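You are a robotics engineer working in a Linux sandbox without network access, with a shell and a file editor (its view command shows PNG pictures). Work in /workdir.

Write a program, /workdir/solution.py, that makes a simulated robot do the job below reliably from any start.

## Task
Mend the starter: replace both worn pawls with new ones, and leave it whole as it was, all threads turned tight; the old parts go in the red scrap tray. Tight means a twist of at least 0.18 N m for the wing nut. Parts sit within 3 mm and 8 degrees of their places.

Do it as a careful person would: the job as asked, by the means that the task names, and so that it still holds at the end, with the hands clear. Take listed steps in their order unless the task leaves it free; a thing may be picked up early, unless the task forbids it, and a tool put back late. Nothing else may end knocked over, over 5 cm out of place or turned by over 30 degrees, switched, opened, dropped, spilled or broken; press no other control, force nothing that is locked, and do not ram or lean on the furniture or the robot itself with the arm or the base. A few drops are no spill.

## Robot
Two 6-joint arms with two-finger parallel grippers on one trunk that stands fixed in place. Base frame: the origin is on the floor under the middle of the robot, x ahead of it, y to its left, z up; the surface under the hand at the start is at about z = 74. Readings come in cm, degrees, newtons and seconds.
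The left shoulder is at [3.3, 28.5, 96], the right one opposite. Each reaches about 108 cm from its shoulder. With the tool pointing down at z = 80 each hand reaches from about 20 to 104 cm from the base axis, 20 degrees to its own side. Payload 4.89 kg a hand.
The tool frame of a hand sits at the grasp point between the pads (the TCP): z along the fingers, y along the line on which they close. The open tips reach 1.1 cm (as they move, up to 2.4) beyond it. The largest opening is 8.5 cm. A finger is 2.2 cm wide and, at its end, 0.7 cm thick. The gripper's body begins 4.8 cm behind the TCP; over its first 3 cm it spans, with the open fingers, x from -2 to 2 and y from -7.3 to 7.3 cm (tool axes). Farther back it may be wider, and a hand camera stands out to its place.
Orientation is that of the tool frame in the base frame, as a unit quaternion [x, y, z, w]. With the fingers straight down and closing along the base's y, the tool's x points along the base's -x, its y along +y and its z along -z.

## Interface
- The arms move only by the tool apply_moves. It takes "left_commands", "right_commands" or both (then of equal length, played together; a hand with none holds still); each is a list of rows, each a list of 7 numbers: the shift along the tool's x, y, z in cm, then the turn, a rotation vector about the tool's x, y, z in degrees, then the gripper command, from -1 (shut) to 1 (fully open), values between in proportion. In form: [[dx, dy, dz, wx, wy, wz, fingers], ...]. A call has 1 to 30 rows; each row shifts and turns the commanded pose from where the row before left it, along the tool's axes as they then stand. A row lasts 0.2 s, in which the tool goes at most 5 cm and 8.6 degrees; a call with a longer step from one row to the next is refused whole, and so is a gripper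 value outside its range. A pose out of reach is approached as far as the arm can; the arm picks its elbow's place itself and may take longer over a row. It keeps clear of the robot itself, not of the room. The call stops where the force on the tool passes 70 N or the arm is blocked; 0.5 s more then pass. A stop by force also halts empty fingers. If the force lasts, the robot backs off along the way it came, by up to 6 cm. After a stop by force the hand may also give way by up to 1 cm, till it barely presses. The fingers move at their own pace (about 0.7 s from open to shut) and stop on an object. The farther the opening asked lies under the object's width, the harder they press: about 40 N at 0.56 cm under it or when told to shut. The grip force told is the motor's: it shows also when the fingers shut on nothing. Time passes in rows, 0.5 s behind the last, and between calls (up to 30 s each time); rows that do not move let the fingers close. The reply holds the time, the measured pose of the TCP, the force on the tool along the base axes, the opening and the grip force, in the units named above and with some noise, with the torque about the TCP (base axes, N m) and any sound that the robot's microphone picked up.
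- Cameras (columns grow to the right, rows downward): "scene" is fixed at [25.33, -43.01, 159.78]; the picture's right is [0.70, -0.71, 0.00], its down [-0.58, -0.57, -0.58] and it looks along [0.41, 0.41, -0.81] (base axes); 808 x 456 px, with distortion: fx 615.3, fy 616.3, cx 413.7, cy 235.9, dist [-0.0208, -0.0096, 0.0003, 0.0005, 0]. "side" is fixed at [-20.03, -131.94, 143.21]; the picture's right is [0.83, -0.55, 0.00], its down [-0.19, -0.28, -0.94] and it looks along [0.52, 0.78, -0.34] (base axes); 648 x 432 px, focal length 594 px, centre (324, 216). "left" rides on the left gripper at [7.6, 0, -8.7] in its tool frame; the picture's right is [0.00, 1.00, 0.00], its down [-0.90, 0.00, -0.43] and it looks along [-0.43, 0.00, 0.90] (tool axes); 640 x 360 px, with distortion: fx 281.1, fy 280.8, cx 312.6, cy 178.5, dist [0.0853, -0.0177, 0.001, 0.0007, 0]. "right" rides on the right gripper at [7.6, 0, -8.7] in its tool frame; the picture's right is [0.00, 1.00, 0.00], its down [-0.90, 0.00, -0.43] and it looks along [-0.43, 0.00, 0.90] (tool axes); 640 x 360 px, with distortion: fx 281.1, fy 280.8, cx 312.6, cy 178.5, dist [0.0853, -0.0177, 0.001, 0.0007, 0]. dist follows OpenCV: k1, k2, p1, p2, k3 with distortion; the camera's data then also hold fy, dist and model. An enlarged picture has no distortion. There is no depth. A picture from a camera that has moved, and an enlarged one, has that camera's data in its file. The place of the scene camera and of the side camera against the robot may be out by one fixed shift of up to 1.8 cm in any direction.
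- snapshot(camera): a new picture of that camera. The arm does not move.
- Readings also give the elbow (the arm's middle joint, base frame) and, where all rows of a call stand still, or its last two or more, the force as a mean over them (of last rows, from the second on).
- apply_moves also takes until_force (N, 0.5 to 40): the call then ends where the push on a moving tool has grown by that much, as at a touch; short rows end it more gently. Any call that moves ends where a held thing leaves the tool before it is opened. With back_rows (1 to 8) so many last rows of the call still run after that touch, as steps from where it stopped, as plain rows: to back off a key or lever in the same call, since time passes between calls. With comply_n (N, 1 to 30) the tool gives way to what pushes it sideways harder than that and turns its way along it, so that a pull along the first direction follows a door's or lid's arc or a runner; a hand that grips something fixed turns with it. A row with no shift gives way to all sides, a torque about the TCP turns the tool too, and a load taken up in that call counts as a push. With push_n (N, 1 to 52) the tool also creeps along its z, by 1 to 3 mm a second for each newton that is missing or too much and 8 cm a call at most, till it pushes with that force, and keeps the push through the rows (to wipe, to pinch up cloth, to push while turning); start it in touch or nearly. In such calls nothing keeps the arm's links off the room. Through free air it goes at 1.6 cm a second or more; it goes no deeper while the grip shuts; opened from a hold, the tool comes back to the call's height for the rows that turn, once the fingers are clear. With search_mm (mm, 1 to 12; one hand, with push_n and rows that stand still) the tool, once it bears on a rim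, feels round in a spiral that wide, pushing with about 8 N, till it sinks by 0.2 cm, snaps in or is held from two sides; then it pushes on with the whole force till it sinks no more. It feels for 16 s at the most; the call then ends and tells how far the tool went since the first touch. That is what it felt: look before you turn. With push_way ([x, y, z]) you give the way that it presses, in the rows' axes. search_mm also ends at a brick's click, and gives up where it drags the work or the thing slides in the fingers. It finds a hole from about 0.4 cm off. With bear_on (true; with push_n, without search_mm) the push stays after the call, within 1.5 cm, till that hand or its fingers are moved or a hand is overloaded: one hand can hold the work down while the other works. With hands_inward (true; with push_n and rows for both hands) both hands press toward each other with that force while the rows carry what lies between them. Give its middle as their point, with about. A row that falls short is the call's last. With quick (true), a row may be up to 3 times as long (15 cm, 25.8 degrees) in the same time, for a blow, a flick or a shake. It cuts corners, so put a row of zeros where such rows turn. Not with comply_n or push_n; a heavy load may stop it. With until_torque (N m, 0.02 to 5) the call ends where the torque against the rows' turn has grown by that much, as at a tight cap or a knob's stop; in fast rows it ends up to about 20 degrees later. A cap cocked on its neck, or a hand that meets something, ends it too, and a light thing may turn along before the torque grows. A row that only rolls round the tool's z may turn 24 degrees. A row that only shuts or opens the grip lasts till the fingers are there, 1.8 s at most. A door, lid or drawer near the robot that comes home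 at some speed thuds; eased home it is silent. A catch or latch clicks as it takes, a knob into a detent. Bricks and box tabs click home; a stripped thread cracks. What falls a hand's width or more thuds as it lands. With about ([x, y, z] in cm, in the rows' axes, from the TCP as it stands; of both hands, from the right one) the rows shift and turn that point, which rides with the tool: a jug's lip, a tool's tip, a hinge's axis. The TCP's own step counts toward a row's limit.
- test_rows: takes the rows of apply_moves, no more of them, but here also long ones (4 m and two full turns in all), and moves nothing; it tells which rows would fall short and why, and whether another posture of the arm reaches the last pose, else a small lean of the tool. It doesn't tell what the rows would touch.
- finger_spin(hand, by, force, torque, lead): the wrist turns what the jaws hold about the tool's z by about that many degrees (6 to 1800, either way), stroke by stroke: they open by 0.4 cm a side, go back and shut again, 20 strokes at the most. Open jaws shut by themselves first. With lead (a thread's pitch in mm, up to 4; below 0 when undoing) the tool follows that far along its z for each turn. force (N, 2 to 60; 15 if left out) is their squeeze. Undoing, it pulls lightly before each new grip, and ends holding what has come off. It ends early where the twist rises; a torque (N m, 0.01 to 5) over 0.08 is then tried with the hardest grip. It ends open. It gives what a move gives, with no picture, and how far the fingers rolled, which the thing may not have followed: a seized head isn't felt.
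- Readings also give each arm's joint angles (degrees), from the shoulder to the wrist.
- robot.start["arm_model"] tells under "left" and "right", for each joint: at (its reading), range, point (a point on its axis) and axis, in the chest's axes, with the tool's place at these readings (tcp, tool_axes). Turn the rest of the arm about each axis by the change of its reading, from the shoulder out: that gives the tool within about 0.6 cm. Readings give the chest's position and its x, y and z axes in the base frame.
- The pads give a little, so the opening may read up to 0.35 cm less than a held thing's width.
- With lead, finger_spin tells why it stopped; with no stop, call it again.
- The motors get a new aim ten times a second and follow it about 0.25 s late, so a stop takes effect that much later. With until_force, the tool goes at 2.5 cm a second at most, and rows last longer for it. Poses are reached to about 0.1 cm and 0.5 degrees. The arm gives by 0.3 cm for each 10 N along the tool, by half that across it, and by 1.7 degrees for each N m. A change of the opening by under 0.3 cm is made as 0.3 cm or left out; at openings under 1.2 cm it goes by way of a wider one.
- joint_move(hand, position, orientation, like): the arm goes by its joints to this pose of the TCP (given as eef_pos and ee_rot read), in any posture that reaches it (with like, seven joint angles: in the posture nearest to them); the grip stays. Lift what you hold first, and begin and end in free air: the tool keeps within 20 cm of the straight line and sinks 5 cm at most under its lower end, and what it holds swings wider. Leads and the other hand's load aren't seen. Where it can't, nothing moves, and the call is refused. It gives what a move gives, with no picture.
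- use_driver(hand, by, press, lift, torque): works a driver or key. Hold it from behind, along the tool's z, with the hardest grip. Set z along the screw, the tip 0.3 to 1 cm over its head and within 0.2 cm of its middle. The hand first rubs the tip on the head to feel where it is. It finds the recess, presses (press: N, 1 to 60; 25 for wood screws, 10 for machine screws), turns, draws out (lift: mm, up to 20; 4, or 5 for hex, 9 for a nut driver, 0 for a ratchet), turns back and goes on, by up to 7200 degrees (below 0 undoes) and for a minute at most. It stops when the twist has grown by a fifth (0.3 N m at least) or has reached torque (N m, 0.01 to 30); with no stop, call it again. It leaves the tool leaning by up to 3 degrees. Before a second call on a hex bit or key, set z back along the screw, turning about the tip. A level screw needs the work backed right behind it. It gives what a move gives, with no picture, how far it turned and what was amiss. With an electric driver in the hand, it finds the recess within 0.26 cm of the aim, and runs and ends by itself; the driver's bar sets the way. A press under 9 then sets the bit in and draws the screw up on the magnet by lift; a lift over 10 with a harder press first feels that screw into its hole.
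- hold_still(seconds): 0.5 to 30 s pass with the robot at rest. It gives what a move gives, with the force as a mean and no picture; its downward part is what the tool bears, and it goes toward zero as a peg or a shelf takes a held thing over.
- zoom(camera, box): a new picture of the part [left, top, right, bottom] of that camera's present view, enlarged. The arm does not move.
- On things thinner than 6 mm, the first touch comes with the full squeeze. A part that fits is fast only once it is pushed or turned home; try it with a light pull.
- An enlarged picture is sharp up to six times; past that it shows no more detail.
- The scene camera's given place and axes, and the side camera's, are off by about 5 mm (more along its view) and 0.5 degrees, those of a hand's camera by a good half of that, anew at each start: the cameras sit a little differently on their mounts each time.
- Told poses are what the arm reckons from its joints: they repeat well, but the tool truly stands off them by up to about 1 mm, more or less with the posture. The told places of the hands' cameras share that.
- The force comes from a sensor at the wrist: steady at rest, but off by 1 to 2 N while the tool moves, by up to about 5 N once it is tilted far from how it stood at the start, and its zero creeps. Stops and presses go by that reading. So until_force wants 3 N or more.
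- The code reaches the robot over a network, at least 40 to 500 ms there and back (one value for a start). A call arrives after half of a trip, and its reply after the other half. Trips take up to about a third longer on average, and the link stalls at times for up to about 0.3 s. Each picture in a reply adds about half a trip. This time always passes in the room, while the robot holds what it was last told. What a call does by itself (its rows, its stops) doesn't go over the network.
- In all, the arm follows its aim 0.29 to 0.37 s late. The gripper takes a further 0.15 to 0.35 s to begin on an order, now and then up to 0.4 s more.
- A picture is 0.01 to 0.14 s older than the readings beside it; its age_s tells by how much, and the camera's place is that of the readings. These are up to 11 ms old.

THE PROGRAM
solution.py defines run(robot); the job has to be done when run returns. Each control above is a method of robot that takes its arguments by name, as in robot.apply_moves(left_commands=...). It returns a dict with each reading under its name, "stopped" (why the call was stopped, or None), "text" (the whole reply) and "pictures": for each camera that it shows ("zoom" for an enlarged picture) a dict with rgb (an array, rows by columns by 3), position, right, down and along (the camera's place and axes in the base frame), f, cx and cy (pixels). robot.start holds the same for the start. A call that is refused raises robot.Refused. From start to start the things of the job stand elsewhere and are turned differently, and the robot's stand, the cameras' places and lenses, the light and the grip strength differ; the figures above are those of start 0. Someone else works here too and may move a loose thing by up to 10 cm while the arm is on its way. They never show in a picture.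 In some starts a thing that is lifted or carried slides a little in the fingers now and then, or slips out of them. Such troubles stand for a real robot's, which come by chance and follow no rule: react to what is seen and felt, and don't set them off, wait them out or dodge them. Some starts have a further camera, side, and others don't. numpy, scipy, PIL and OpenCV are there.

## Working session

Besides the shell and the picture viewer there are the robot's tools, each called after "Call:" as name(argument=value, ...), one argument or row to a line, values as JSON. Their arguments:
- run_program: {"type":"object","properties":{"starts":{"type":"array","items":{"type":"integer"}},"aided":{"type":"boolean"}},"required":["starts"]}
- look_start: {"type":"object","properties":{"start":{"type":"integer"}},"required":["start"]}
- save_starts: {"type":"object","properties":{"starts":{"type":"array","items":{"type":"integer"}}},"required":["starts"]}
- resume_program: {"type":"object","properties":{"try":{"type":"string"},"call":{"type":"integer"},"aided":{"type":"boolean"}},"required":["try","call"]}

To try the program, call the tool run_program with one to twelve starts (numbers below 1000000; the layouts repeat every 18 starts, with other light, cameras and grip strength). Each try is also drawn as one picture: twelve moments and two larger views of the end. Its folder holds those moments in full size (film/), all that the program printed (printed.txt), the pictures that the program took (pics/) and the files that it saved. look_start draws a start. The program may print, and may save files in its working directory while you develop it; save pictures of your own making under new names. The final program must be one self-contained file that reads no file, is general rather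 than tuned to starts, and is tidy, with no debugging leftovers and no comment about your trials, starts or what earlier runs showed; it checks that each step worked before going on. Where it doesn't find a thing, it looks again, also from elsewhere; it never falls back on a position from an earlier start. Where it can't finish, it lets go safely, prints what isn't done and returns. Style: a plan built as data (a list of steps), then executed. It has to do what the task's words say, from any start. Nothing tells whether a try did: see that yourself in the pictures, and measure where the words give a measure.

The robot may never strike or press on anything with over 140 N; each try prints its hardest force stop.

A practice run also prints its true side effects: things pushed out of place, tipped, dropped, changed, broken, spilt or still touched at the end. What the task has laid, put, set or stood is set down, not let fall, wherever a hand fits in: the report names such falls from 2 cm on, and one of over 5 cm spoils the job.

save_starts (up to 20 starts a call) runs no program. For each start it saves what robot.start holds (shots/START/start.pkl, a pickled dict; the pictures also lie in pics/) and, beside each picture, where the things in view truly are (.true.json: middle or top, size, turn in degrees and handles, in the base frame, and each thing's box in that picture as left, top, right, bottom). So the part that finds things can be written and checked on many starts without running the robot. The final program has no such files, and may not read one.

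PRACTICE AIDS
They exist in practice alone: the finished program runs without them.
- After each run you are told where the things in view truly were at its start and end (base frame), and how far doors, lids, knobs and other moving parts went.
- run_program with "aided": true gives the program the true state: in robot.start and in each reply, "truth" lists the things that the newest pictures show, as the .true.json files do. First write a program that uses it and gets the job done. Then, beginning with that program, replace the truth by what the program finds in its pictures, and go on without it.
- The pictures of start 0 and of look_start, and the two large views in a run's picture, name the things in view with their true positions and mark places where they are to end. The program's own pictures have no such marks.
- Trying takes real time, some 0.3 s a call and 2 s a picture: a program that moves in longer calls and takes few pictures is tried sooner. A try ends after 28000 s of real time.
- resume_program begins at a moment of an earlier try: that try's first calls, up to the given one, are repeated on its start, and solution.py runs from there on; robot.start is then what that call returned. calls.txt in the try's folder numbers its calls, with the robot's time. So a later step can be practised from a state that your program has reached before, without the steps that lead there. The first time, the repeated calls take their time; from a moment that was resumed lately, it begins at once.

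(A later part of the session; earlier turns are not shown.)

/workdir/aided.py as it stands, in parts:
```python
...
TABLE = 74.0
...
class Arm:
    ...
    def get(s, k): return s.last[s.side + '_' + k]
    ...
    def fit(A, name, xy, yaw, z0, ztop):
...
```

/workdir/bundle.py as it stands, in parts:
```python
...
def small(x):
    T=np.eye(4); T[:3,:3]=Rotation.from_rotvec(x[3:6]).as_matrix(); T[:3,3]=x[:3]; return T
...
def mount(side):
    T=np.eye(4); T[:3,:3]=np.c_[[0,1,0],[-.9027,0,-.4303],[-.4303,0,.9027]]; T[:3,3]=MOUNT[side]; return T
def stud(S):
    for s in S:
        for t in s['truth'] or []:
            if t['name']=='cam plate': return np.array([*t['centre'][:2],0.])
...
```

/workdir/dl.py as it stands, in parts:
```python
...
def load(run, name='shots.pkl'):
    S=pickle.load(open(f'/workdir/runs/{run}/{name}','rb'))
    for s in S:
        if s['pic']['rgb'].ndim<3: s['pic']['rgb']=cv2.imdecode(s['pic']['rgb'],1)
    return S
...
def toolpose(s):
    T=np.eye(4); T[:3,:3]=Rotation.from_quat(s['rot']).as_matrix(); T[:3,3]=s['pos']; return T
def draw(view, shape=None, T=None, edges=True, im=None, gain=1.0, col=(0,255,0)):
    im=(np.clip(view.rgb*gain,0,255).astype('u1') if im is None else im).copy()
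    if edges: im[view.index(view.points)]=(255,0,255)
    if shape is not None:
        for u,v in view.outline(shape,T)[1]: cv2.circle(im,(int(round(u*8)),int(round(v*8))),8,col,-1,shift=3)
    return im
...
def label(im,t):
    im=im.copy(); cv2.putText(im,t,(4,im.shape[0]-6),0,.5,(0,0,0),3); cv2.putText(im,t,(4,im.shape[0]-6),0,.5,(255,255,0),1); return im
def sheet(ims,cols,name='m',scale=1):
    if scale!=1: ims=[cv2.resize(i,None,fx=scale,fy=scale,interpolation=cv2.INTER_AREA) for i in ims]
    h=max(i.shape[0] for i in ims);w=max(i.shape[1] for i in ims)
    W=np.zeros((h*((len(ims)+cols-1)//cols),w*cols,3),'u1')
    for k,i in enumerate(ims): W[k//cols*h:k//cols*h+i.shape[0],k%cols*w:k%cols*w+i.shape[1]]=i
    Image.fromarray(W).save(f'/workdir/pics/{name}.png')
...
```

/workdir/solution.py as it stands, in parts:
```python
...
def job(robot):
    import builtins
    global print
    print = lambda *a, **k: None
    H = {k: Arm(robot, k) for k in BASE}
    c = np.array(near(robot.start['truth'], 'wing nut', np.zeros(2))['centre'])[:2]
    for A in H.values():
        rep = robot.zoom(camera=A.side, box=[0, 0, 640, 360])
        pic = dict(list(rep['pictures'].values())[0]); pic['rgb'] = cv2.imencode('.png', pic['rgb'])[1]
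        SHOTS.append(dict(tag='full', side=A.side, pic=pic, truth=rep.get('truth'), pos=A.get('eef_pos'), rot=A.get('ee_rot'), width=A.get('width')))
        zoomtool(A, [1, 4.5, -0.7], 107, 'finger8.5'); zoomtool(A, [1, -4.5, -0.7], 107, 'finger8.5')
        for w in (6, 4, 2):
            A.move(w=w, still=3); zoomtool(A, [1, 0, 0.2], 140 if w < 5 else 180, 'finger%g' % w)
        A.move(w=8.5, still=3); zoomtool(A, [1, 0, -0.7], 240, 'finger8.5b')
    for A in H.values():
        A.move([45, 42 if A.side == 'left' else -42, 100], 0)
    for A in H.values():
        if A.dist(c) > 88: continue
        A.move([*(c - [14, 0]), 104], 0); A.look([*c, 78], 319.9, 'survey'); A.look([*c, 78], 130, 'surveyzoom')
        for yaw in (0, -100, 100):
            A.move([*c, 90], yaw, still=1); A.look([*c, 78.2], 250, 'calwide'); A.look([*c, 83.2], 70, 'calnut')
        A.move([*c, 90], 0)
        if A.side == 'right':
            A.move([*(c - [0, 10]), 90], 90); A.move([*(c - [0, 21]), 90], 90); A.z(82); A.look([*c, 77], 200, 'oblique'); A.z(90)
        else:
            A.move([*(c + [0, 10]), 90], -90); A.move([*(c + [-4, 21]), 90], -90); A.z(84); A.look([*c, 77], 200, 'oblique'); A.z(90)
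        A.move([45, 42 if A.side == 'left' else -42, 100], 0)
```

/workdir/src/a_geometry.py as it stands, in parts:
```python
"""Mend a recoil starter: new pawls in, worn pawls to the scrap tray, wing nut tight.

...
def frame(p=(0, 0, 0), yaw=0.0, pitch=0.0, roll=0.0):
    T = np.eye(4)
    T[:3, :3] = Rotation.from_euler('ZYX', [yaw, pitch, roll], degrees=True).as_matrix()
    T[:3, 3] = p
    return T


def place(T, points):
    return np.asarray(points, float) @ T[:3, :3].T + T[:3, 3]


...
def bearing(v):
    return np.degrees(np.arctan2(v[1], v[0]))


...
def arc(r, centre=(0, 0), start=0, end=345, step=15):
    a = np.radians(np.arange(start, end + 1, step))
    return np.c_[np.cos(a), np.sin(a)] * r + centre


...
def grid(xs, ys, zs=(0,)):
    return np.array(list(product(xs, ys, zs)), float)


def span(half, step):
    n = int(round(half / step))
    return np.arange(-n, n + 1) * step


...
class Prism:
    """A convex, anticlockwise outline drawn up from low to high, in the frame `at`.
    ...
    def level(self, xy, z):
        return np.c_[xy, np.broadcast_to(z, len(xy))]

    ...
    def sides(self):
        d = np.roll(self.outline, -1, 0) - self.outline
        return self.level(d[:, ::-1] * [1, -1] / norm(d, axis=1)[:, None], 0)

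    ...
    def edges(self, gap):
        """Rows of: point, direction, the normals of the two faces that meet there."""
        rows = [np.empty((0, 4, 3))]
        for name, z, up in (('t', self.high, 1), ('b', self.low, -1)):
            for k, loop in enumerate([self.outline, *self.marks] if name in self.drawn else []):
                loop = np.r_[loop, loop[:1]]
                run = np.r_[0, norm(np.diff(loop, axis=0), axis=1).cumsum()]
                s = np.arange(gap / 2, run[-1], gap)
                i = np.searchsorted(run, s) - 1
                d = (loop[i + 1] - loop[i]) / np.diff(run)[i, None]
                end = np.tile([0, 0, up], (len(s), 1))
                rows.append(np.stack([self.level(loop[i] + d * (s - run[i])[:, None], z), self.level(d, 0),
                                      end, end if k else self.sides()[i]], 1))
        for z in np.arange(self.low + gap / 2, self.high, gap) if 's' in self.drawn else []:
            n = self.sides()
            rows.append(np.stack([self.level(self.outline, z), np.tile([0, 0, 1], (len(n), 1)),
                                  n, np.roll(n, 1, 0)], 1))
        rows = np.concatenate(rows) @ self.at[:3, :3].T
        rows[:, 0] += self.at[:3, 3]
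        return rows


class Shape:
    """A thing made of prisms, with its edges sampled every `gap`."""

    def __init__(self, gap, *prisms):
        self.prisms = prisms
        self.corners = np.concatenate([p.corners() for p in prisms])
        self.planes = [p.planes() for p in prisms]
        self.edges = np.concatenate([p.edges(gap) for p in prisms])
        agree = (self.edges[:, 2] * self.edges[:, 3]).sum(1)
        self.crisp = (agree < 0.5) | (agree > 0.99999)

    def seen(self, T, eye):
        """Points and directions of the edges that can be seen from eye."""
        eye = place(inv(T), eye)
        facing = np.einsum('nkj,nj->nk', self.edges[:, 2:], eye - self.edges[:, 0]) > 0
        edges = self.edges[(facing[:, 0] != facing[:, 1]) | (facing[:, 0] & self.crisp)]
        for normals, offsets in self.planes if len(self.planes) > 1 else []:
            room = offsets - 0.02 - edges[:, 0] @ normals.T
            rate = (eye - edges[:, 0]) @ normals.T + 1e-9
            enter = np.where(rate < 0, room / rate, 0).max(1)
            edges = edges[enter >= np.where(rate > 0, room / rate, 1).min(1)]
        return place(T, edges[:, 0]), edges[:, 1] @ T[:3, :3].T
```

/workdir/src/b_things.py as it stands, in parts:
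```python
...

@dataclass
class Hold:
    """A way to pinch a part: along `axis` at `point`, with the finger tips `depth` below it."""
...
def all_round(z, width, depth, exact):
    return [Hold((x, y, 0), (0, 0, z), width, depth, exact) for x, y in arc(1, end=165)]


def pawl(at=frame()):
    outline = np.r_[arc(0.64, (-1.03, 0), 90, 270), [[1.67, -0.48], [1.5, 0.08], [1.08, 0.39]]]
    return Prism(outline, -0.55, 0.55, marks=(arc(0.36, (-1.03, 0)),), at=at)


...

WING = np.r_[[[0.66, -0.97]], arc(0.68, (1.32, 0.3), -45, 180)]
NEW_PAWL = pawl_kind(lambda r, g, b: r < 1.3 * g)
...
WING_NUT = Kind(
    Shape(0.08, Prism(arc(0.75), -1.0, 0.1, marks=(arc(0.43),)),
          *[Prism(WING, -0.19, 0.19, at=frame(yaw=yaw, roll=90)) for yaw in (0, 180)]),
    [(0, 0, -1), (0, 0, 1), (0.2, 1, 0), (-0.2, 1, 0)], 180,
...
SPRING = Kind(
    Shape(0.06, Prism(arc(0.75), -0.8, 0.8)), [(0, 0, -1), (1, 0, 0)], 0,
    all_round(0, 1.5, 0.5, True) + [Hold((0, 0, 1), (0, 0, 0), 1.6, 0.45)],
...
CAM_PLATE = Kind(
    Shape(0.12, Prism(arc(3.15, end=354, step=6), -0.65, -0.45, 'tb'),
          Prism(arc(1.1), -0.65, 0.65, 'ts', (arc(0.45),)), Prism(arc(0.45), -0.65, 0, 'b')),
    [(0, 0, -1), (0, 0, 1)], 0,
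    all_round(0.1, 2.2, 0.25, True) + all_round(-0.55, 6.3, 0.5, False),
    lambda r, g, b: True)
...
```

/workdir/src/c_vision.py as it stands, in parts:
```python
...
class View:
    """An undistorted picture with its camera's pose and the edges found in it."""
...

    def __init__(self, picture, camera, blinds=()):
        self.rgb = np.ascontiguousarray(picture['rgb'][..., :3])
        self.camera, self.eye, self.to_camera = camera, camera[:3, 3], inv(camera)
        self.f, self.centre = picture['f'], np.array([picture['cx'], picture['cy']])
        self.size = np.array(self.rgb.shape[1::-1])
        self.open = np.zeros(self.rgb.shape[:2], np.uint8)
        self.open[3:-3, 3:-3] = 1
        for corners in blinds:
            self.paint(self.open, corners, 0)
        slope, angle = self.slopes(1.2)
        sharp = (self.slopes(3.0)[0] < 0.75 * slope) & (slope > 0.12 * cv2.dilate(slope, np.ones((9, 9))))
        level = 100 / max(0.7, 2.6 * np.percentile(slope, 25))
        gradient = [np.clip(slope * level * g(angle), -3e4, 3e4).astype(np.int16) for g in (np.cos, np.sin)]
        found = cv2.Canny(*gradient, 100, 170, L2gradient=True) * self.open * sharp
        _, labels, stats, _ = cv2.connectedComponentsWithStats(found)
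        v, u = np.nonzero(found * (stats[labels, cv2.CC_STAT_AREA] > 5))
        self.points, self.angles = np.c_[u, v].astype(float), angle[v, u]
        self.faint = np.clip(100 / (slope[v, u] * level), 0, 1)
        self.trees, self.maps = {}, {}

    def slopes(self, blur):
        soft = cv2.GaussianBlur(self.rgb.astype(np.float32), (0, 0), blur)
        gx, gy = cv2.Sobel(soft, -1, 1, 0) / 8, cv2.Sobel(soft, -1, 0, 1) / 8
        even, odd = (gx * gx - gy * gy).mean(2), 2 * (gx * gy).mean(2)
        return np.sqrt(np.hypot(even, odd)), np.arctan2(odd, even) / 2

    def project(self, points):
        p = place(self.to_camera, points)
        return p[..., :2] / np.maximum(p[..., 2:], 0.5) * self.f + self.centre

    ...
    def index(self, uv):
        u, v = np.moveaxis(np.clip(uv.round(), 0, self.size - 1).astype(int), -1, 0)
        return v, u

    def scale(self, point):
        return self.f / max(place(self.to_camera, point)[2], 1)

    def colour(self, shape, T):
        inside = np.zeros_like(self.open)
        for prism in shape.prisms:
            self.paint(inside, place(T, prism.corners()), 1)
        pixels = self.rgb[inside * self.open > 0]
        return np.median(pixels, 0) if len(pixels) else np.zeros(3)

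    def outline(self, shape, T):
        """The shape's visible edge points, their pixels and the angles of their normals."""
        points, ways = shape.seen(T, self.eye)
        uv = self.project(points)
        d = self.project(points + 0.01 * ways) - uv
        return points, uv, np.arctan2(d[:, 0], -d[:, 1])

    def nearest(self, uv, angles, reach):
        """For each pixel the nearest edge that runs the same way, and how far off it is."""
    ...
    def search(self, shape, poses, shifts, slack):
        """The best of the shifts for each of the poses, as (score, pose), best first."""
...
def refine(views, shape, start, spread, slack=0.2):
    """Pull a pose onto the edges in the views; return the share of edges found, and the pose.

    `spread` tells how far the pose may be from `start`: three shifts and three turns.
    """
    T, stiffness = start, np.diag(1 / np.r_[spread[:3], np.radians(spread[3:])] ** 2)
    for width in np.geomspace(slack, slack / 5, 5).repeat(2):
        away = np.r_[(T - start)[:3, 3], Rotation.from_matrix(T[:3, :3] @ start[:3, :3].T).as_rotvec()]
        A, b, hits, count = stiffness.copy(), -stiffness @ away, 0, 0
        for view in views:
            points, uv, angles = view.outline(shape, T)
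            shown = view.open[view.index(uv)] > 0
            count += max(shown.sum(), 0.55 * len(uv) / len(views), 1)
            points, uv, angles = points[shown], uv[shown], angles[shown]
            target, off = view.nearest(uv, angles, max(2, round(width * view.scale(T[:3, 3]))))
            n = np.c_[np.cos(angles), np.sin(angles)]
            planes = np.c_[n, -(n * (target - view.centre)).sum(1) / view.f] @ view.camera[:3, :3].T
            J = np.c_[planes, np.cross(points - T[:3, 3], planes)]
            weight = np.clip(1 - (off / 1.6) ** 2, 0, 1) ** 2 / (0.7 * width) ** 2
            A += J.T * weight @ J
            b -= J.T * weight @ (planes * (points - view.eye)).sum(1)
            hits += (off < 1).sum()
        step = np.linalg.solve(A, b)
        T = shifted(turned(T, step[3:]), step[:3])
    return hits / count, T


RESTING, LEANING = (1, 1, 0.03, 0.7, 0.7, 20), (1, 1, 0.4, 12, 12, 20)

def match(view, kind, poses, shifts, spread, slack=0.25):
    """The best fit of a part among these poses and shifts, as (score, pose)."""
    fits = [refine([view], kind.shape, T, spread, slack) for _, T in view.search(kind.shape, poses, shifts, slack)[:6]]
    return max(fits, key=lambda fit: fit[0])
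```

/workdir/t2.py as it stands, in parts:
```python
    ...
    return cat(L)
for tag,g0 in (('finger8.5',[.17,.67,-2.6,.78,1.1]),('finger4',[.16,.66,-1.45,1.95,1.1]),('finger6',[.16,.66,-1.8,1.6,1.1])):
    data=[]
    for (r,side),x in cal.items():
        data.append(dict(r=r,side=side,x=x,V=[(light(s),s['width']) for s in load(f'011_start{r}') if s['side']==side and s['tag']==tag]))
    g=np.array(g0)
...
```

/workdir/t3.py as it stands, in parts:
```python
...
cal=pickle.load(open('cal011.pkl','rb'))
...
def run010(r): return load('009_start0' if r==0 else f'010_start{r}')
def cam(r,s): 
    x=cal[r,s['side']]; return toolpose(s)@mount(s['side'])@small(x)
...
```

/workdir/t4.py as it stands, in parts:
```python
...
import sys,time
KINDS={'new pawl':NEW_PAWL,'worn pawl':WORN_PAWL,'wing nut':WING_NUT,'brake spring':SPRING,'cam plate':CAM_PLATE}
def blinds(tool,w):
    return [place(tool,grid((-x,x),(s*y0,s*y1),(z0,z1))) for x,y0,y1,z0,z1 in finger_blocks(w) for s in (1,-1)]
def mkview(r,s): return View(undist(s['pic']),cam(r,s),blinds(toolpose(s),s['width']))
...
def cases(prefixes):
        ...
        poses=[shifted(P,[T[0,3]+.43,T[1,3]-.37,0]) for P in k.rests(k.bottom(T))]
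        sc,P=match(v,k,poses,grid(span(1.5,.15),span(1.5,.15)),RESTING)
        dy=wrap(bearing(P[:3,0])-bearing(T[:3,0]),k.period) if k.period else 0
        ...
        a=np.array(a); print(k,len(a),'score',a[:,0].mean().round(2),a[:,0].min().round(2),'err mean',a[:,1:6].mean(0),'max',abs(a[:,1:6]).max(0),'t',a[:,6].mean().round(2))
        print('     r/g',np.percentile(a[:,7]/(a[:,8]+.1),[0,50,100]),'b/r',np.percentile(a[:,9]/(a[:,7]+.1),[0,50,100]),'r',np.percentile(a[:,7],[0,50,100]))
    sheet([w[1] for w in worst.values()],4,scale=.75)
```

View /workdir/pics/m.png

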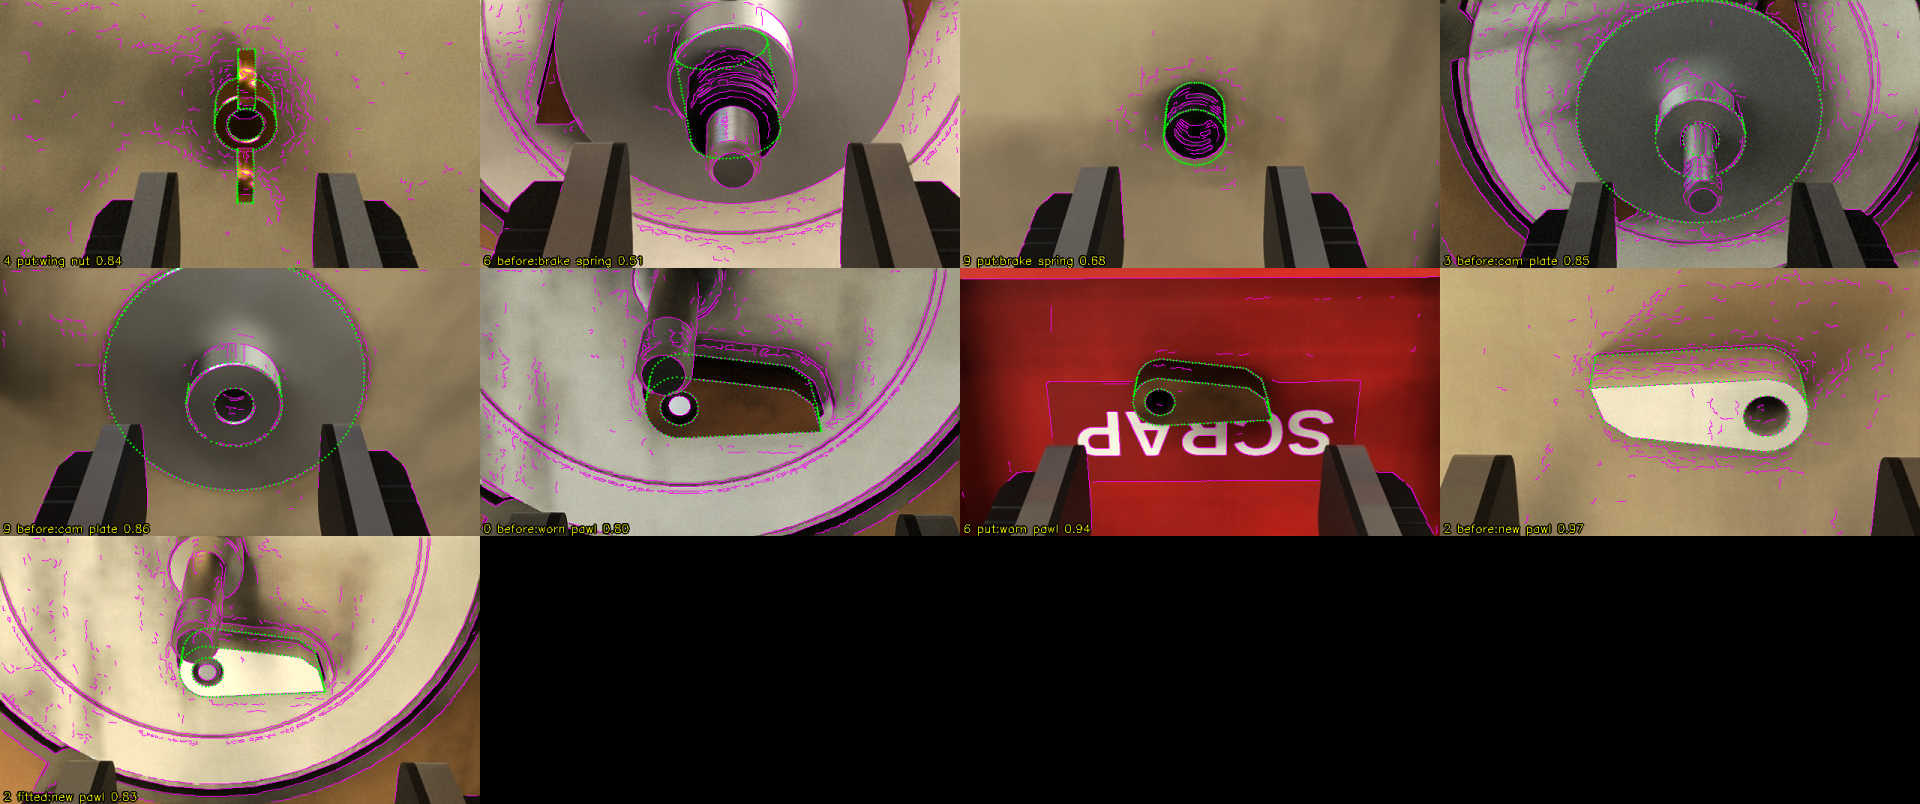

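```bash
cd /workdir && python - <<'EOF'
s=open('/workdir/src/c_vision.py').read()
s=s.replace('''    def __init__(self, picture, camera, blinds=()):
''','''    def __init__(self, picture, camera, blinds=()):
        self.picture, self.blinds = picture, blinds
''')
s=s.replace('''    def slopes(self, blur):''','''    def filled(self, point):
        """This view with light gaps and glints closed, for a coil near the given point."""
        disc = cv2.getStructuringElement(cv2.MORPH_ELLIPSE, (2 * round(0.2 * self.scale(point)) + 1,) * 2)
        rgb = cv2.morphologyEx(cv2.GaussianBlur(self.rgb, (0, 0), 0.8), cv2.MORPH_OPEN, disc)
        return View({**self.picture, 'rgb': np.clip(rgb, 12, 70)}, self.camera, self.blinds)

    def slopes(self, blur):''')
open('/workdir/src/c_vision.py','w').write(s)
s=open('/workdir/src/a_geometry.py').read()
s=s.replace('''    def __init__(self, gap, *prisms):
        self.prisms = prisms''','''    def __init__(self, gap, *prisms, coil=False):
        self.prisms, self.coil = prisms, coil''')
s=s.replace("self.crisp = (agree < 0.5) | (agree > 0.99999)","self.crisp = ((agree < 0.5) | (agree > 0.99999)) & (not coil)")
s=s.replace('''with its edges sampled every `gap`."""''','''with its edges sampled every `gap`. Of a coil only the silhouette counts."""''')
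open('/workdir/src/a_geometry.py','w').write(s)
EOF
cat > t5.py <<'EOF'
from t4 import *
def mk(name,g):
    if name=='brake spring': return Shape(0.06,Prism(arc(g[0]),g[1],g[2]),coil=True)
    if name=='cam plate': return Shape(0.12, Prism(arc(g[0], end=354, step=6), -0.65, g[1], 'tb'),Prism(arc(g[2]), -0.65, g[3], 'ts', (arc(g[4]),)))
    if name=='wing nut':
        W=np.r_[[[0.66, g[3]]], arc(g[4], (g[5], g[6]), -45, 180)]
        return Shape(0.08, Prism(arc(g[0]), g[8], g[1], marks=(arc(g[2]),)),*[Prism(W, -g[7], g[7], at=frame(yaw=yaw, roll=90)) for yaw in (0, 180)])
    return Shape(.08,Prism(np.r_[arc(g[0], (-1.03, 0), 90, 270), [g[1:3], g[3:5], g[5:7]]], g[8], g[9], marks=(arc(g[7], (-1.03, 0)),)))
G0={'brake spring':[.75,-.8,.8],'cam plate':[3.15,-.45,1.1,.65,.45],'wing nut':[.75,.1,.43,-.97,.68,1.32,.3,.19,-1.],'new pawl':[.64,1.67,-.48,1.5,.08,1.08,.39,.36,-.55,.55]}
name=sys.argv[1]; D=[]
for r,s,n,T in cases(('before','put','fitted','gripped')):
    if n.split()[-1]!=name.split()[-1]: continue
    v=mkview(r,s); D.append([v.filled(T[:3,3]) if n=='brake spring' else v,T,r,s['tag']])
if name=='wing nut':
    for r in (0,1,2,3,4,6):
        S=run010(r)
        for s in S:
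            if s['tag']=='calnut': D.append([mkview(r,s),frame(stud(S)+[0,0,83.2],90),r,'cal'])
D=D[::max(1,len(D)//36)]
SP=(1,1,.003,.3,.3,20)
def soft(g,update=False):
    sh=mk(name,g); out=[]
    for d in D:
        v=d[0]; sc,T=refine([v],sh,d[1],SP,.2 if update else .1)
        if update: d[1]=frame([*T[:2,3],d[1][2,3]],bearing(T[:3,0]))
        _,uv,a=v.outline(sh,T); m=v.open[v.index(uv)]>0
        out.append(np.exp(-v.nearest(uv[m],a[m],4)[1]**2/.6).mean())
    return np.mean(out)
g=np.array(G0[name]); best=soft(g,True); print(name,len(D),best)
for step in (.04,.02,.02,.01):
    for i in range(len(g)):
        for sgn in (1,-1):
            while True:
                h=g.copy(); h[i]+=sgn*step; sc=soft(h)
                if sc>best+.001: g,best=h,sc
                else: break
    best=soft(g,True)
print(name,g,best)
if name=='brake spring':
    sh=mk(name,g); sheet([label(draw(d[0],sh,refine([d[0]],sh,d[1],SP)[1],gain=3),f'{d[2]} {d[3]} {refine([d[0]],sh,d[1],SP)[0]:.2f}')[:,140:500] for d in D[:12]],6,scale=.8)
EOF
export OMP_NUM_THREADS=1; (python t5.py 'brake spring'; python t5.py 'cam plate') & (python t5.py 'wing nut'; python t5.py 'new pawl'); wait
```

```text
brake spring 35 0.41630357926151657
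brake spring [ 0.74 -0.47  0.76] 0.5807852102607085
cam plate 39 0.6279131071835058
cam plate [ 3.19 -0.44  1.08  0.63  0.47] 0.6861656941854036
wing nut 36 0.5507666985965907
wing nut [ 0.77  0.18  0.47 -0.94  0.64  1.36  0.32  0.2  -1.1 ] 0.7060593546605161
new pawl 39 0.7646812368069937
new pawl [ 0.64  1.68 -0.48  1.48  0.1   1.06  0.39  0.35 -0.53  0.55] 0.7753968508908401
```

View /workdir/pics/m.png

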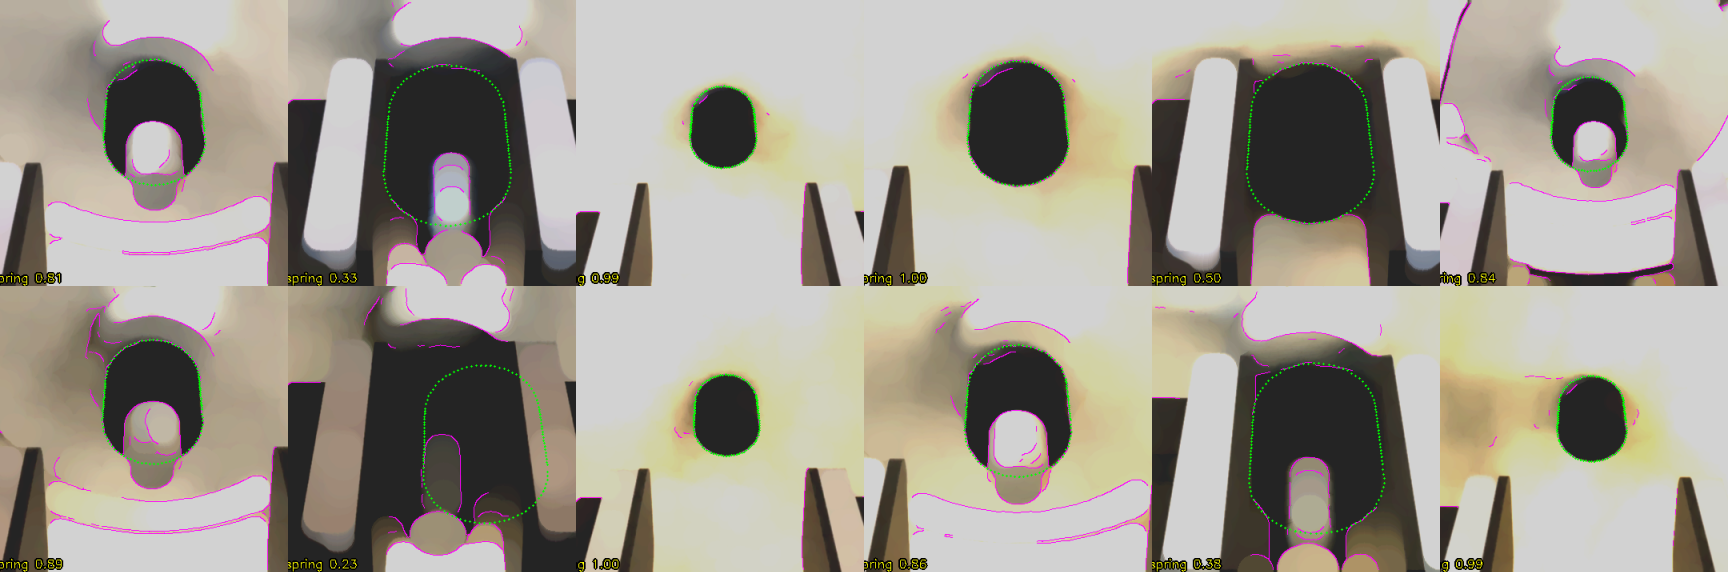

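```bash
cd /workdir && cat > t6.py <<'EOF'
from t4 import *
ims=[]
for f in ('spring_hand','spring_table','spring_side','spring_on'):
    s=pickle.load(open(f'runs/006_start0/{f}.pkl','rb')); im=s['pic']['rgb']; 
    ims.append(label((255*(im/255)**.45).astype('u1'),f))
S=run010(4)
for s in S:
    if 'brake spring' in s['tag'] and s['tag'].split(':')[0] in('arrived','above','fitted'):
        t=[t for t in s['truth'] if t['name']=='brake spring']; ims.append(label((255*(s['pic']['rgb']/255)**.45).astype('u1'),s['tag']+str([(a['centre'],a['tilt']) for a in t])))
sheet([i[:,110:530] for i in ims],4)
EOF
python t6.py
```

```text
(no output)
```

View /workdir/pics/m.png

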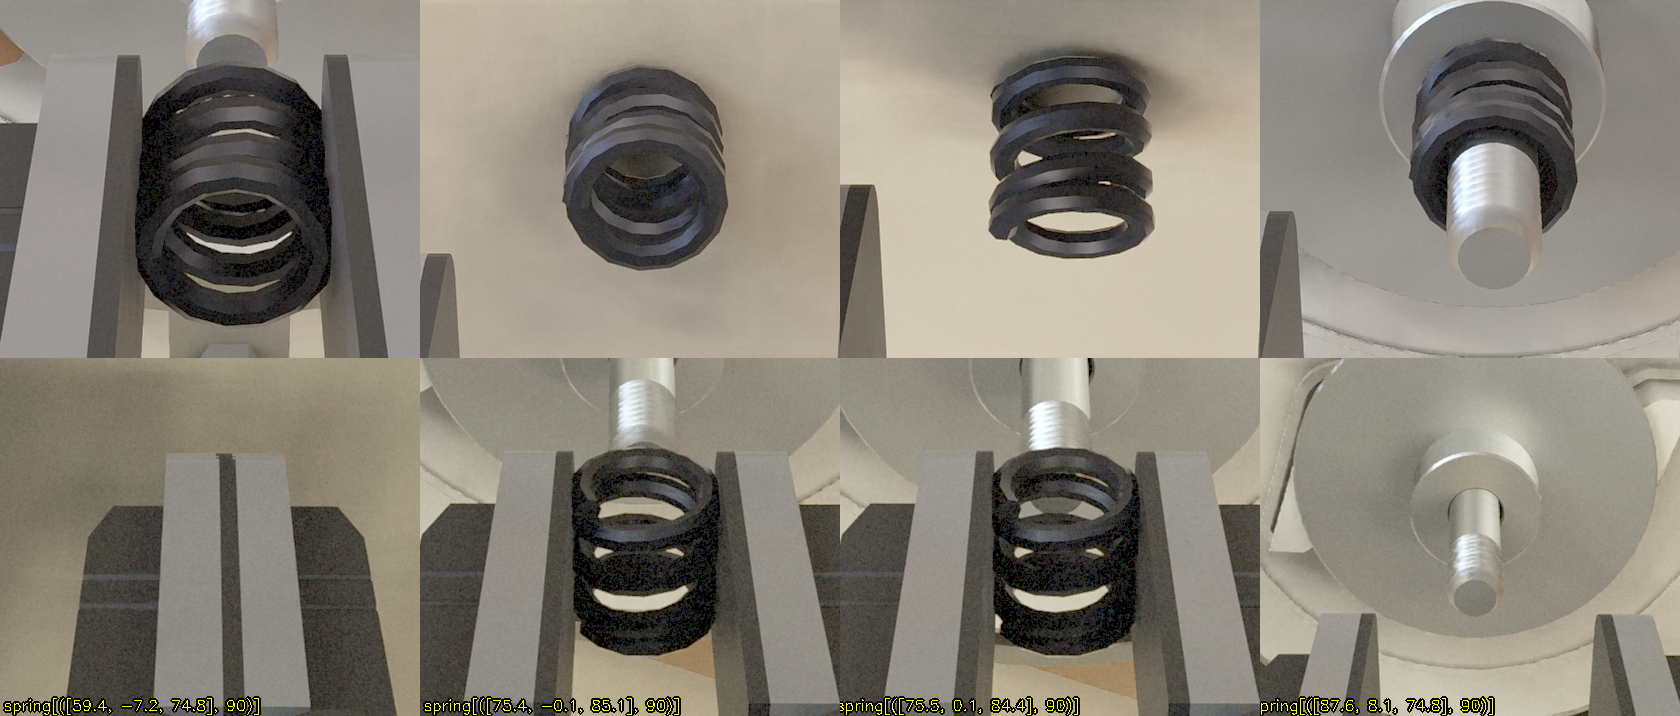

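```bash
cd /workdir
python - <<'EOF'
s=open('/workdir/src/a_geometry.py').read()
s=s.replace('''    def __init__(self, gap, *prisms, coil=False):
        self.prisms, self.coil = prisms, coil''','''    def __init__(self, gap, *prisms):
        self.prisms, self.gap = prisms, gap''')
s=s.replace("self.crisp = ((agree < 0.5) | (agree > 0.99999)) & (not coil)","self.crisp = (agree < 0.5) | (agree > 0.99999)")
s=s.replace(''' Of a coil only the silhouette counts.''','')
s+='''

class Coil(Shape):
    """A dark, open thing of which only the silhouette counts."""

    def seen(self, T, eye):
        points = place(T, self.corners)
        axes = np.linalg.svd([T[:3, 3] - eye])[2]
        rays = (points - eye) @ axes.T
        flat = rays[:, 1:] / rays[:, :1] * norm(T[:3, 3] - eye)
        hull = cv2.convexHull(flat.astype(np.float32), returnPoints=False).ravel()
        i, part = along(flat[hull], self.gap)
        ways = (np.roll(points[hull], -1, 0) - points[hull])[i]
        return points[hull][i] + ways * part, ways / norm(ways, axis=1)[:, None]
'''
s=s.replace('''@dataclass
class Prism:''','''def along(loop, gap):
    """Even steps round a closed outline: for each, its side and the share of that side passed."""
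    lengths = norm(np.roll(loop, -1, 0) - loop, axis=1)
    s = np.arange(gap / 2, lengths.sum(), gap)
    i = np.searchsorted(lengths.cumsum(), s).clip(0, len(loop) - 1)
    return i, (1 - (lengths.cumsum()[i] - s) / lengths[i])[:, None]


@dataclass
class Prism:''')
a=s.index("                loop = np.r_[loop, loop[:1]]"); b=s.index("        for z in np.arange(self.low")
s=s[:a]+'''                i, part = along(loop, gap)
                d = (np.roll(loop, -1, 0) - loop)[i]
                end = np.tile([0, 0, up], (len(i), 1))
                rows.append(np.stack([self.level(loop[i] + d * part, z), self.level(d / norm(d, axis=1)[:, None], 0),
                                      end, end if k else self.sides()[i]], 1))
'''+s[b:]
open('/workdir/src/a_geometry.py','w').write(s)
s=open('/workdir/src/b_things.py').read()
s=s.replace("[[1.67, -0.48], [1.5, 0.08], [1.08, 0.39]]","[[1.68, -0.48], [1.49, 0.09], [1.07, 0.39]]").replace("arc(0.36, (-1.03, 0))","arc(0.35, (-1.03, 0))")
s=s.replace("np.r_[[[0.66, -0.97]], arc(0.68, (1.32, 0.3), -45, 180)]","np.r_[[[0.68, -0.94]], arc(0.64, (1.36, 0.33), -45, 180)]")
s=s.replace("Prism(arc(0.75), -1.0, 0.1, marks=(arc(0.43),))","Prism(arc(0.77), -1.0, 0.18, marks=(arc(0.47),))").replace("Prism(WING, -0.19, 0.19","Prism(WING, -0.2, 0.2")
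s=s.replace("Shape(0.06, Prism(arc(0.75), -0.8, 0.8)), [(0, 0, -1), (1, 0, 0)], 0,","Coil(0.06, Prism(arc(0.75), -0.58, 0.58), Prism(arc(0.62), -0.7, 0.7), Prism(arc(0.3), -0.8, 0.8)),\n    [(0, 0, -1), (1, 0, 0)], 0,")
s=s.replace("arc(3.15, end=354, step=6), -0.65, -0.45","arc(3.19, end=354, step=6), -0.65, -0.44").replace("Prism(arc(1.1), -0.65, 0.65, 'ts', (arc(0.45),)), Prism(arc(0.45), -0.65, 0, 'b')","Prism(arc(1.08), -0.65, 0.64, 'ts', (arc(0.47),)), Prism(arc(0.47), -0.65, 0, 'b')").replace("all_round(-0.55, 6.3,","all_round(-0.55, 6.35,")
open('/workdir/src/b_things.py','w').write(s)
s=open('/workdir/src/c_vision.py').read()
s=s.replace("round(0.2 * self.scale(point))","round(0.13 * self.scale(point))").replace("np.clip(rgb, 12, 70)","np.clip(rgb, 8, 80)")
s=s.replace("** 2 / (0.7 * width) ** 2\n","** 2 * 25 / max(len(off), 50) / width ** 2\n")
a=s.index("def match(")
s=s[:a]+'''def match(views, shape, poses, shifts, spread, slack=0.25):
    """Fits of a shape near these poses and shifts, sought in the last view, as (score, pose), best first."""
    if isinstance(shape, Coil):
        views = [view.filled(poses[0][:3, 3]) for view in views]
    tried = []
    for _, T in views[-1].search(shape, poses, shifts, slack):
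        if len(tried) < 9 and sum(T[2, :3] @ other[2, :3] > 0.97 for other in tried) < 3:
            tried.append(T)
    return sorted((refine(views, shape, T, spread, slack) for T in tried), key=lambda fit: -fit[0])
'''
open('/workdir/src/c_vision.py','w').write(s)
s=open('/workdir/t4.py').read()
s=s.replace("match(v,k,poses,grid(span(1.5,.15),span(1.5,.15)),RESTING)","match([v],k.shape,poses,grid(span(1.5,.15),span(1.5,.15)),RESTING)[0]")
s=s.replace("        print('     r/g'","        if 0: print('     r/g'")
open('/workdir/t4.py','w').write(s)
EOF
python t4.py; python -c "
import pickle
s=pickle.load(open('shots/0/start.pkl','rb'))
m=s['arm_model']['right']
print({k:v for k,v in m.items() if k!='joints'})
for j in m.get('joints',[]): print(j)
print([k for k in s])
"; grep -h -A3 -i "test_rows" runs/00*/calls.txt | head -5; grep -h -i "fall short\|reach" runs/00*/printed.txt | sed 's/[0-9.]\+/N/g' | cut -c1-260| sort | uniq -c | sort -rn | head
```

```text
wing nut 13 score 0.93 0.87 err mean [ 0.03   0.003  0.    -0.303  0.08 ] max [0.079 0.102 0.001 0.619 0.11 ] t 0.24
brake spring seat 12 score 0.84 0.75 err mean [ 0.029 -0.008  0.001  0.     0.049] max [0.089 0.07  0.002 0.    0.064] t 0.13
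brake spring 11 score 0.99 0.96 err mean [ 0.017 -0.013  0.003  0.     0.083] max [0.065 0.067 0.005 0.    0.118] t 0.12
cam plate seat 13 score 0.9 0.86 err mean [ 0.006 -0.012  0.     0.     0.099] max [0.077 0.113 0.005 0.    0.198] t 0.06
cam plate 13 score 0.94 0.86 err mean [ 0.009 -0.001 -0.005  0.     0.183] max [0.075 0.061 0.007 0.    0.318] t 0.05
worn pawl seat 15 score 0.87 0.79 err mean [ 0.005  0.002  0.    -0.395  0.078] max [0.058 0.058 0.001 0.556 0.133] t 0.24
worn pawl 13 score 0.97 0.93 err mean [-0.024  0.018 -0.001 -0.459  0.054] max [0.08  0.075 0.002 0.85  0.138] t 0.24
new pawl 12 score 1.0 0.98 err mean [ 0.023  0.02  -0.    -0.353  0.036] max [0.103 0.085 0.002 0.73  0.06 ] t 0.26
new pawl seat 11 score 0.91 0.81 err mean [ 0.001  0.002 -0.    -0.183  0.098] max [0.107 0.096 0.002 0.542 0.263] t 0.24
{'at': [-0.81, 18.67, 0.0, 84.72, 103.36, 90.02, -0.91], 'range': [[-170.0, 170.0], [-95.0, 112.0], [0.0, 0.0], [2.0, 164.0], [-66.0, 273.0], [-170.0, 170.0], [-175.0, 175.0]], 'point': [[6.0, -42.0, 0.0], [6.19, -28.2, 0.0], [6.19, -28.2, 0.0], [19.61, -41.49, 40.26], [57.74, -42.03, 31.19], [57.92, -29.33, 31.19], [67.92, -29.48, 21.18]], 'axis': [[0.0, 0.0, 1.0], [0.0141, 0.9999, 0.0], [0.0, 0.0, 0.0], [0.0141, 0.9999, 0.0], [-0.0141, -0.9999, 0.0], [-0.9999, 0.0141, 0.0005], [-0.0005, -0.0003, -1.0]], 'slides': [False, False, False, False, False, False, False], 'tcp': [67.91, -29.48, 6.98], 'tool_axes': [[-1.0, -0.0017, 0.0005], [-0.0017, 1.0, -0.0003], [-0.0005, -0.0003, -1.0]]}
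['stopped', 'text', 'time_s', 'left_eef_pos', 'left_ee_rot', 'left_contact_force', 'left_moment', 'left_width', 'left_gripper_force', 'left_joint angles', 'left_elbow', 'right_eef_pos', 'right_ee_rot', 'right_contact_force', 'right_moment', 'right_width', 'right_gripper_force', 'right_joint angles', 'right_elbow', 'chest position', 'chest axes', 'pictures', 'arm_model']
```

```bash
cd /workdir
cat >> src/c_vision.py <<'EOF'


def find_fixture(view, shape, period, places):
    """The best fit of a large thing that stands on the table near one of these places."""
    tries = []
    for x, y, _ in places:
        if view.open[view.index(view.project((x, y, TABLE + 2)))]:
            poses = [frame((x, y, TABLE), yaw) for yaw in range(0, period, 6)]
            tries += view.search(shape, poses, grid(span(5, 0.4), span(5, 0.4)), 0.6)[:2]
    fits = [refine([view], shape, T, (2, 2, 0.03, 0.1, 0.1, 10), 0.8) for _, T in sorted(tries, key=lambda t: -t[0])[:6]]
    return max(fits, key=lambda fit: fit[0], default=(0, None))
EOF
cat > t7.py <<'EOF'
from t4 import *
E=[];M={}
for r in (0,1,2,3,4,5,6,9,12,13,15,16):
    S=load(f'011_start{r}')
    for side in MOUNT:
        F=[s for s in S if s['side']==side and s['tag']=='finger8.5']; tool=toolpose(F[0]); m=mount(side)
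        views=[View(s['pic'],tool@m) for s in F]
        sc,T=match(views,FINGER_FACES,[tool@frame((0,0,z)) for z in (-.5,0,.5)],grid(span(.8,.08),span(.8,.08)),(.5,.5,.5,.3,.3,.3),.15)[0]
        A=M[r,side]=inv(T)@tool@m
        if (r,side) in cal:
            B=m@small(cal[r,side]); e=[]
            for P in ([0,0,2],[0,0,7.],[0,0,25.]):
                ray=A[:3,:3]@place(inv(B),P); Q=A[:3,3]+ray*(P[2]-A[2,3])/ray[2]; e+=list((Q-P)[:2])
            E.append([sc]+e+[(A-B)[2,3]])
E=np.array(E); print('min score',E[:,0].min(),'\nmean',E.mean(0),'\nmax',abs(E).max(0))
pickle.dump(M,open('mounts011.pkl','wb'))
ims=[]
for r in (0,1,2,3,4,5,6,9,12,13,15,16):
    S=load(f'011_start{r}'); c=stud(S); tr=[t for s in S for t in s['truth'] if t['name']=='scrap tray'][0]; out=[]
    for s in S:
        if s['tag'] not in ('full','survey'): continue
        v=View(s['pic'],toolpose(s)@M[r,s['side']],blinds(toolpose(s),8.5)); t0=time.time()
        sc,T=find_fixture(v,STARTER,360,grid(c[0]+1.3+span(10,10),c[1]-2.1+span(10,10)))
        s2,T2=find_fixture(v,TRAY,180,grid(tr['centre'][0]+1.3+span(10,10),tr['centre'][1]-2.1+span(10,10)))
        out.append(f"{s['tag'][0]}{s['side'][0]} {sc:.2f} {norm(T[:2,3]-c[:2]) if sc else 0:.2f} {bearing(T[:3,0]) if sc else 0:.0f} / {s2:.2f} {norm(T2[:2,3]-tr['centre'][:2]) if s2 else 0:.1f}")
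        if r in (0,5,15) and s['tag']=='survey': ims.append(draw(v,STARTER,T,False,draw(v,TRAY,T2,False) if s2 else None))
    print(r,' | '.join(out),round(time.time()-t0,1))
sheet(ims[:3],3)
EOF
python t7.py
```

```text
min score 0.654639175257732 
mean [ 0.846  0.017  0.105  0.054  0.1    0.109  0.082 -0.138] 
max [0.969 0.145 0.304 0.203 0.292 0.348 0.359 0.566]
0 fr 0.81 0.23 0 / 0.37 20.0 | fl 0.77 0.18 -0 / 0.91 0.1 | sr 0.79 0.12 0 / 0.81 0.2 | sl 0.82 0.07 -0 / 0.85 0.0 1.8
1 fr 0.73 0.72 -0 / 0.51 17.1 | fl 0.39 4.04 1 / 0.92 0.5 | sr 0.70 0.23 0 / 0.82 0.7 | sl 0.73 0.43 0 / 0.84 0.8 1.7
2 fr 0.27 9.48 -0 / 0.81 0.7 | fl 0.71 0.26 0 / 0.91 0.6 | sr 0.78 0.14 -1 / 0.88 0.2 | sl 0.75 0.40 0 / 0.74 0.9 1.7
3 fr 0.70 0.16 0 / 0.34 17.7 | fl 0.74 0.23 -0 / 0.88 0.1 | sr 0.72 0.15 -0 / 0.83 0.3 | sl 0.75 0.13 0 / 0.89 0.1 1.7
4 fr 0.70 0.24 -0 / 0.92 0.4 | fl 0.34 7.69 18 / 0.93 0.5 | sr 0.75 0.30 -0 / 0.90 0.3 | sl 0.77 0.33 -0 / 0.83 0.9 1.7
5 fr 0.30 7.98 -97 / 0.38 18.8 | fl 0.37 11.75 46 / 0.90 0.4 | sl 0.76 0.30 -0 / 0.92 0.4 1.8
6 fr 0.85 0.27 -0 / 0.89 0.2 | fl 0.81 0.14 0 / 0.91 0.3 | sr 0.82 0.13 0 / 0.88 0.1 | sl 0.81 0.30 -0 / 0.77 0.7 1.7
9 fr 0.73 0.80 -0 / 0.53 12.3 | fl 0.80 0.29 -0 / 0.91 0.2 | sr 0.75 0.46 0 / 0.57 18.9 | sl 0.77 0.11 -0 / 0.81 0.1 1.7
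12 fr 0.76 0.12 0 / 0.37 17.2 | fl 0.78 0.27 -0 / 0.90 0.2 | sr 0.76 0.15 -0 / 0.90 0.2 | sl 0.79 0.16 -0 / 0.91 0.1 1.8
13 fr 0.71 0.09 0 / 0.35 19.0 | fl 0.79 0.21 0 / 0.97 0.1 | sr 0.75 0.08 0 / 0.86 0.1 | sl 0.81 0.14 0 / 0.91 0.1 1.7
15 fr 0.69 0.47 0 / 0.84 0.6 | fl 0.75 0.35 0 / 0.89 0.3 | sr 0.73 0.29 0 / 0.73 0.6 | sl 0.79 0.11 -0 / 0.73 0.4 1.8
16 fr 0.28 3.67 0 / 0.84 0.2 | fl 0.78 0.10 -0 / 0.88 0.1 | sr 0.73 0.23 -0 / 0.85 0.2 | sl 0.75 0.17 -0 / 0.89 0.2 1.7
```

```bash
cd /workdir && cat > t8.py <<'EOF'
from t4 import *
for mode in range(3):
  E=[];M={}
  for r in (0,1,2,3,4,5,6,9,12,13,15,16):
    S=load(f'011_start{r}')
    for side in MOUNT:
        F=[s for s in S if s['side']==side and s['tag'] in (('finger8.5','finger8.5b'),('finger8.5b',),('finger8.5',))[mode]]; tool=toolpose(F[0]); m=mount(side)
        views=[View(s['pic'],tool@m) for s in F]
        poses=[tool@frame((0,0,z)) for z in span(.8,.2)]
        tr=views[-1].search(FINGER_FACES,poses,grid(span(.8,.06),span(.8,.06)),.1)
        sc,T=max([refine(views,FINGER_FACES,T,(.5,.5,.5,.3,.3,.3),.12) for _,T in tr],key=lambda f:f[0])
        A=M[r,side]=inv(T)@tool@m
        if (r,side) in cal:
            B=m@small(cal[r,side]); e=[]
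            for P in ([0,0,2],[0,0,7.],[0,0,25.]):
                ray=A[:3,:3]@place(inv(B),P); Q=A[:3,3]+ray*(P[2]-A[2,3])/ray[2]; e+=list((Q-P)[:2])
            E.append([sc]+e+[(A-B)[2,3]])
  E=np.array(E); print('min score',E[:,0].min(),'\nmean',E.mean(0),'\nstd',E.std(0),'\nmax',abs(E).max(0))
  if mode==0: pickle.dump(M,open('mounts011.pkl','wb'))
EOF
python t8.py
```

```text
min score 0.6829896907216495 
mean [ 0.94  -0.002  0.025 -0.     0.019  0.009 -0.001  0.002] 
std [0.056 0.023 0.059 0.032 0.055 0.079 0.076 0.115] 
max [0.969 0.047 0.279 0.125 0.268 0.347 0.241 0.516]
min score 0.6804123711340206 
mean [ 0.935 -0.007  0.03  -0.003  0.024  0.012  0.006 -0.005] 
std [0.056 0.026 0.059 0.035 0.057 0.086 0.085 0.115] 
max [0.974 0.05  0.287 0.114 0.276 0.34  0.248 0.528]
min score 0.9226804123711341 
mean [ 0.953  0.002  0.012 -0.001  0.007  0.005 -0.013  0.026] 
std [0.014 0.023 0.023 0.02  0.017 0.046 0.061 0.032] 
max [0.974 0.05  0.048 0.045 0.042 0.09  0.13  0.096]
```

```bash
cd /workdir && sed -i 's/if mode==0: pickle/if mode==2: pickle/; s/for mode in range(3)/for mode in (2,)/' t8.py && python t8.py >/dev/null && python - <<'EOF'
s=open('/workdir/src/c_vision.py').read()
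s=s.replace("def match(views, shape, poses, shifts, spread, slack=0.25):","def match(views, shape, poses, shifts, spread, slack=0.25, each=3):")
s=s.replace("for other in tried) < 3:","for other in tried) < each:")
s=s.replace('''    def outline(self, shape, T):''','''    def bare_table(self, around):
        """The smooth, even-coloured region that most of these table points lie in, and its colour."""
        v, u = self.index(self.project(around))
        v, u = v[self.open[v, u] > 0], u[self.open[v, u] > 0]
        if len(v) < 20:
            return np.zeros_like(self.open), None
        soft = cv2.GaussianBlur(self.rgb.astype(np.float32), (0, 0), 1.2) + 1
        usual = np.median(soft[v, u], 0)
        light = (soft / usual).mean(2)
        plain = (abs(soft / usual / light[..., None] - 1).max(2) < 0.2) & (light > 0.25)
        smooth = self.slopes(1.2)[0] < 0.04 * usual.mean() * np.sqrt(light)
        labels = cv2.connectedComponents(cv2.erode(self.open * (plain & smooth), np.ones((3, 3))), connectivity=4)[1]
        votes = np.bincount(labels[v, u], minlength=labels.max() + 1)
        votes[0] = 0
        return (votes > 0.1 * len(v))[labels].astype(np.uint8), usual

    def outline(self, shape, T):''')
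open('/workdir/src/c_vision.py','w').write(s)
EOF
cat > t9.py <<'EOF'
from t4 import *
M=pickle.load(open('mounts011.pkl','rb')); ims=[]
for r,tag,side in [(0,'full','right'),(0,'survey','right'),(1,'full','left'),(3,'survey','left'),(5,'survey','left'),(9,'survey','right'),(9,'full','right'),(12,'survey','left'),(13,'survey','right'),(15,'full','left'),(16,'survey','right'),(6,'full','right')]:
    S=load(f'011_start{r}'); c=stud(S)
    s=[s for s in S if s['tag']==tag and s['side']==side][0]
    v=View(s['pic'],toolpose(s)@M[r,s['side']],blinds(toolpose(s),8.5))
    around=np.concatenate([np.c_[arc(q,c[:2],step=5),np.full(70,74)] for q in (15,18,21)])
    m,u=v.bare_table(around); im=np.clip(v.rgb*1.3,0,255).astype('u1'); im[(m==0)&(v.open>0),2]=200; im[v.open==0,1]=90
    ims.append(label(im,f'{r} {u}'))
sheet(ims,4,scale=.72)
EOF
python t9.py
```

```text
(no output)
```

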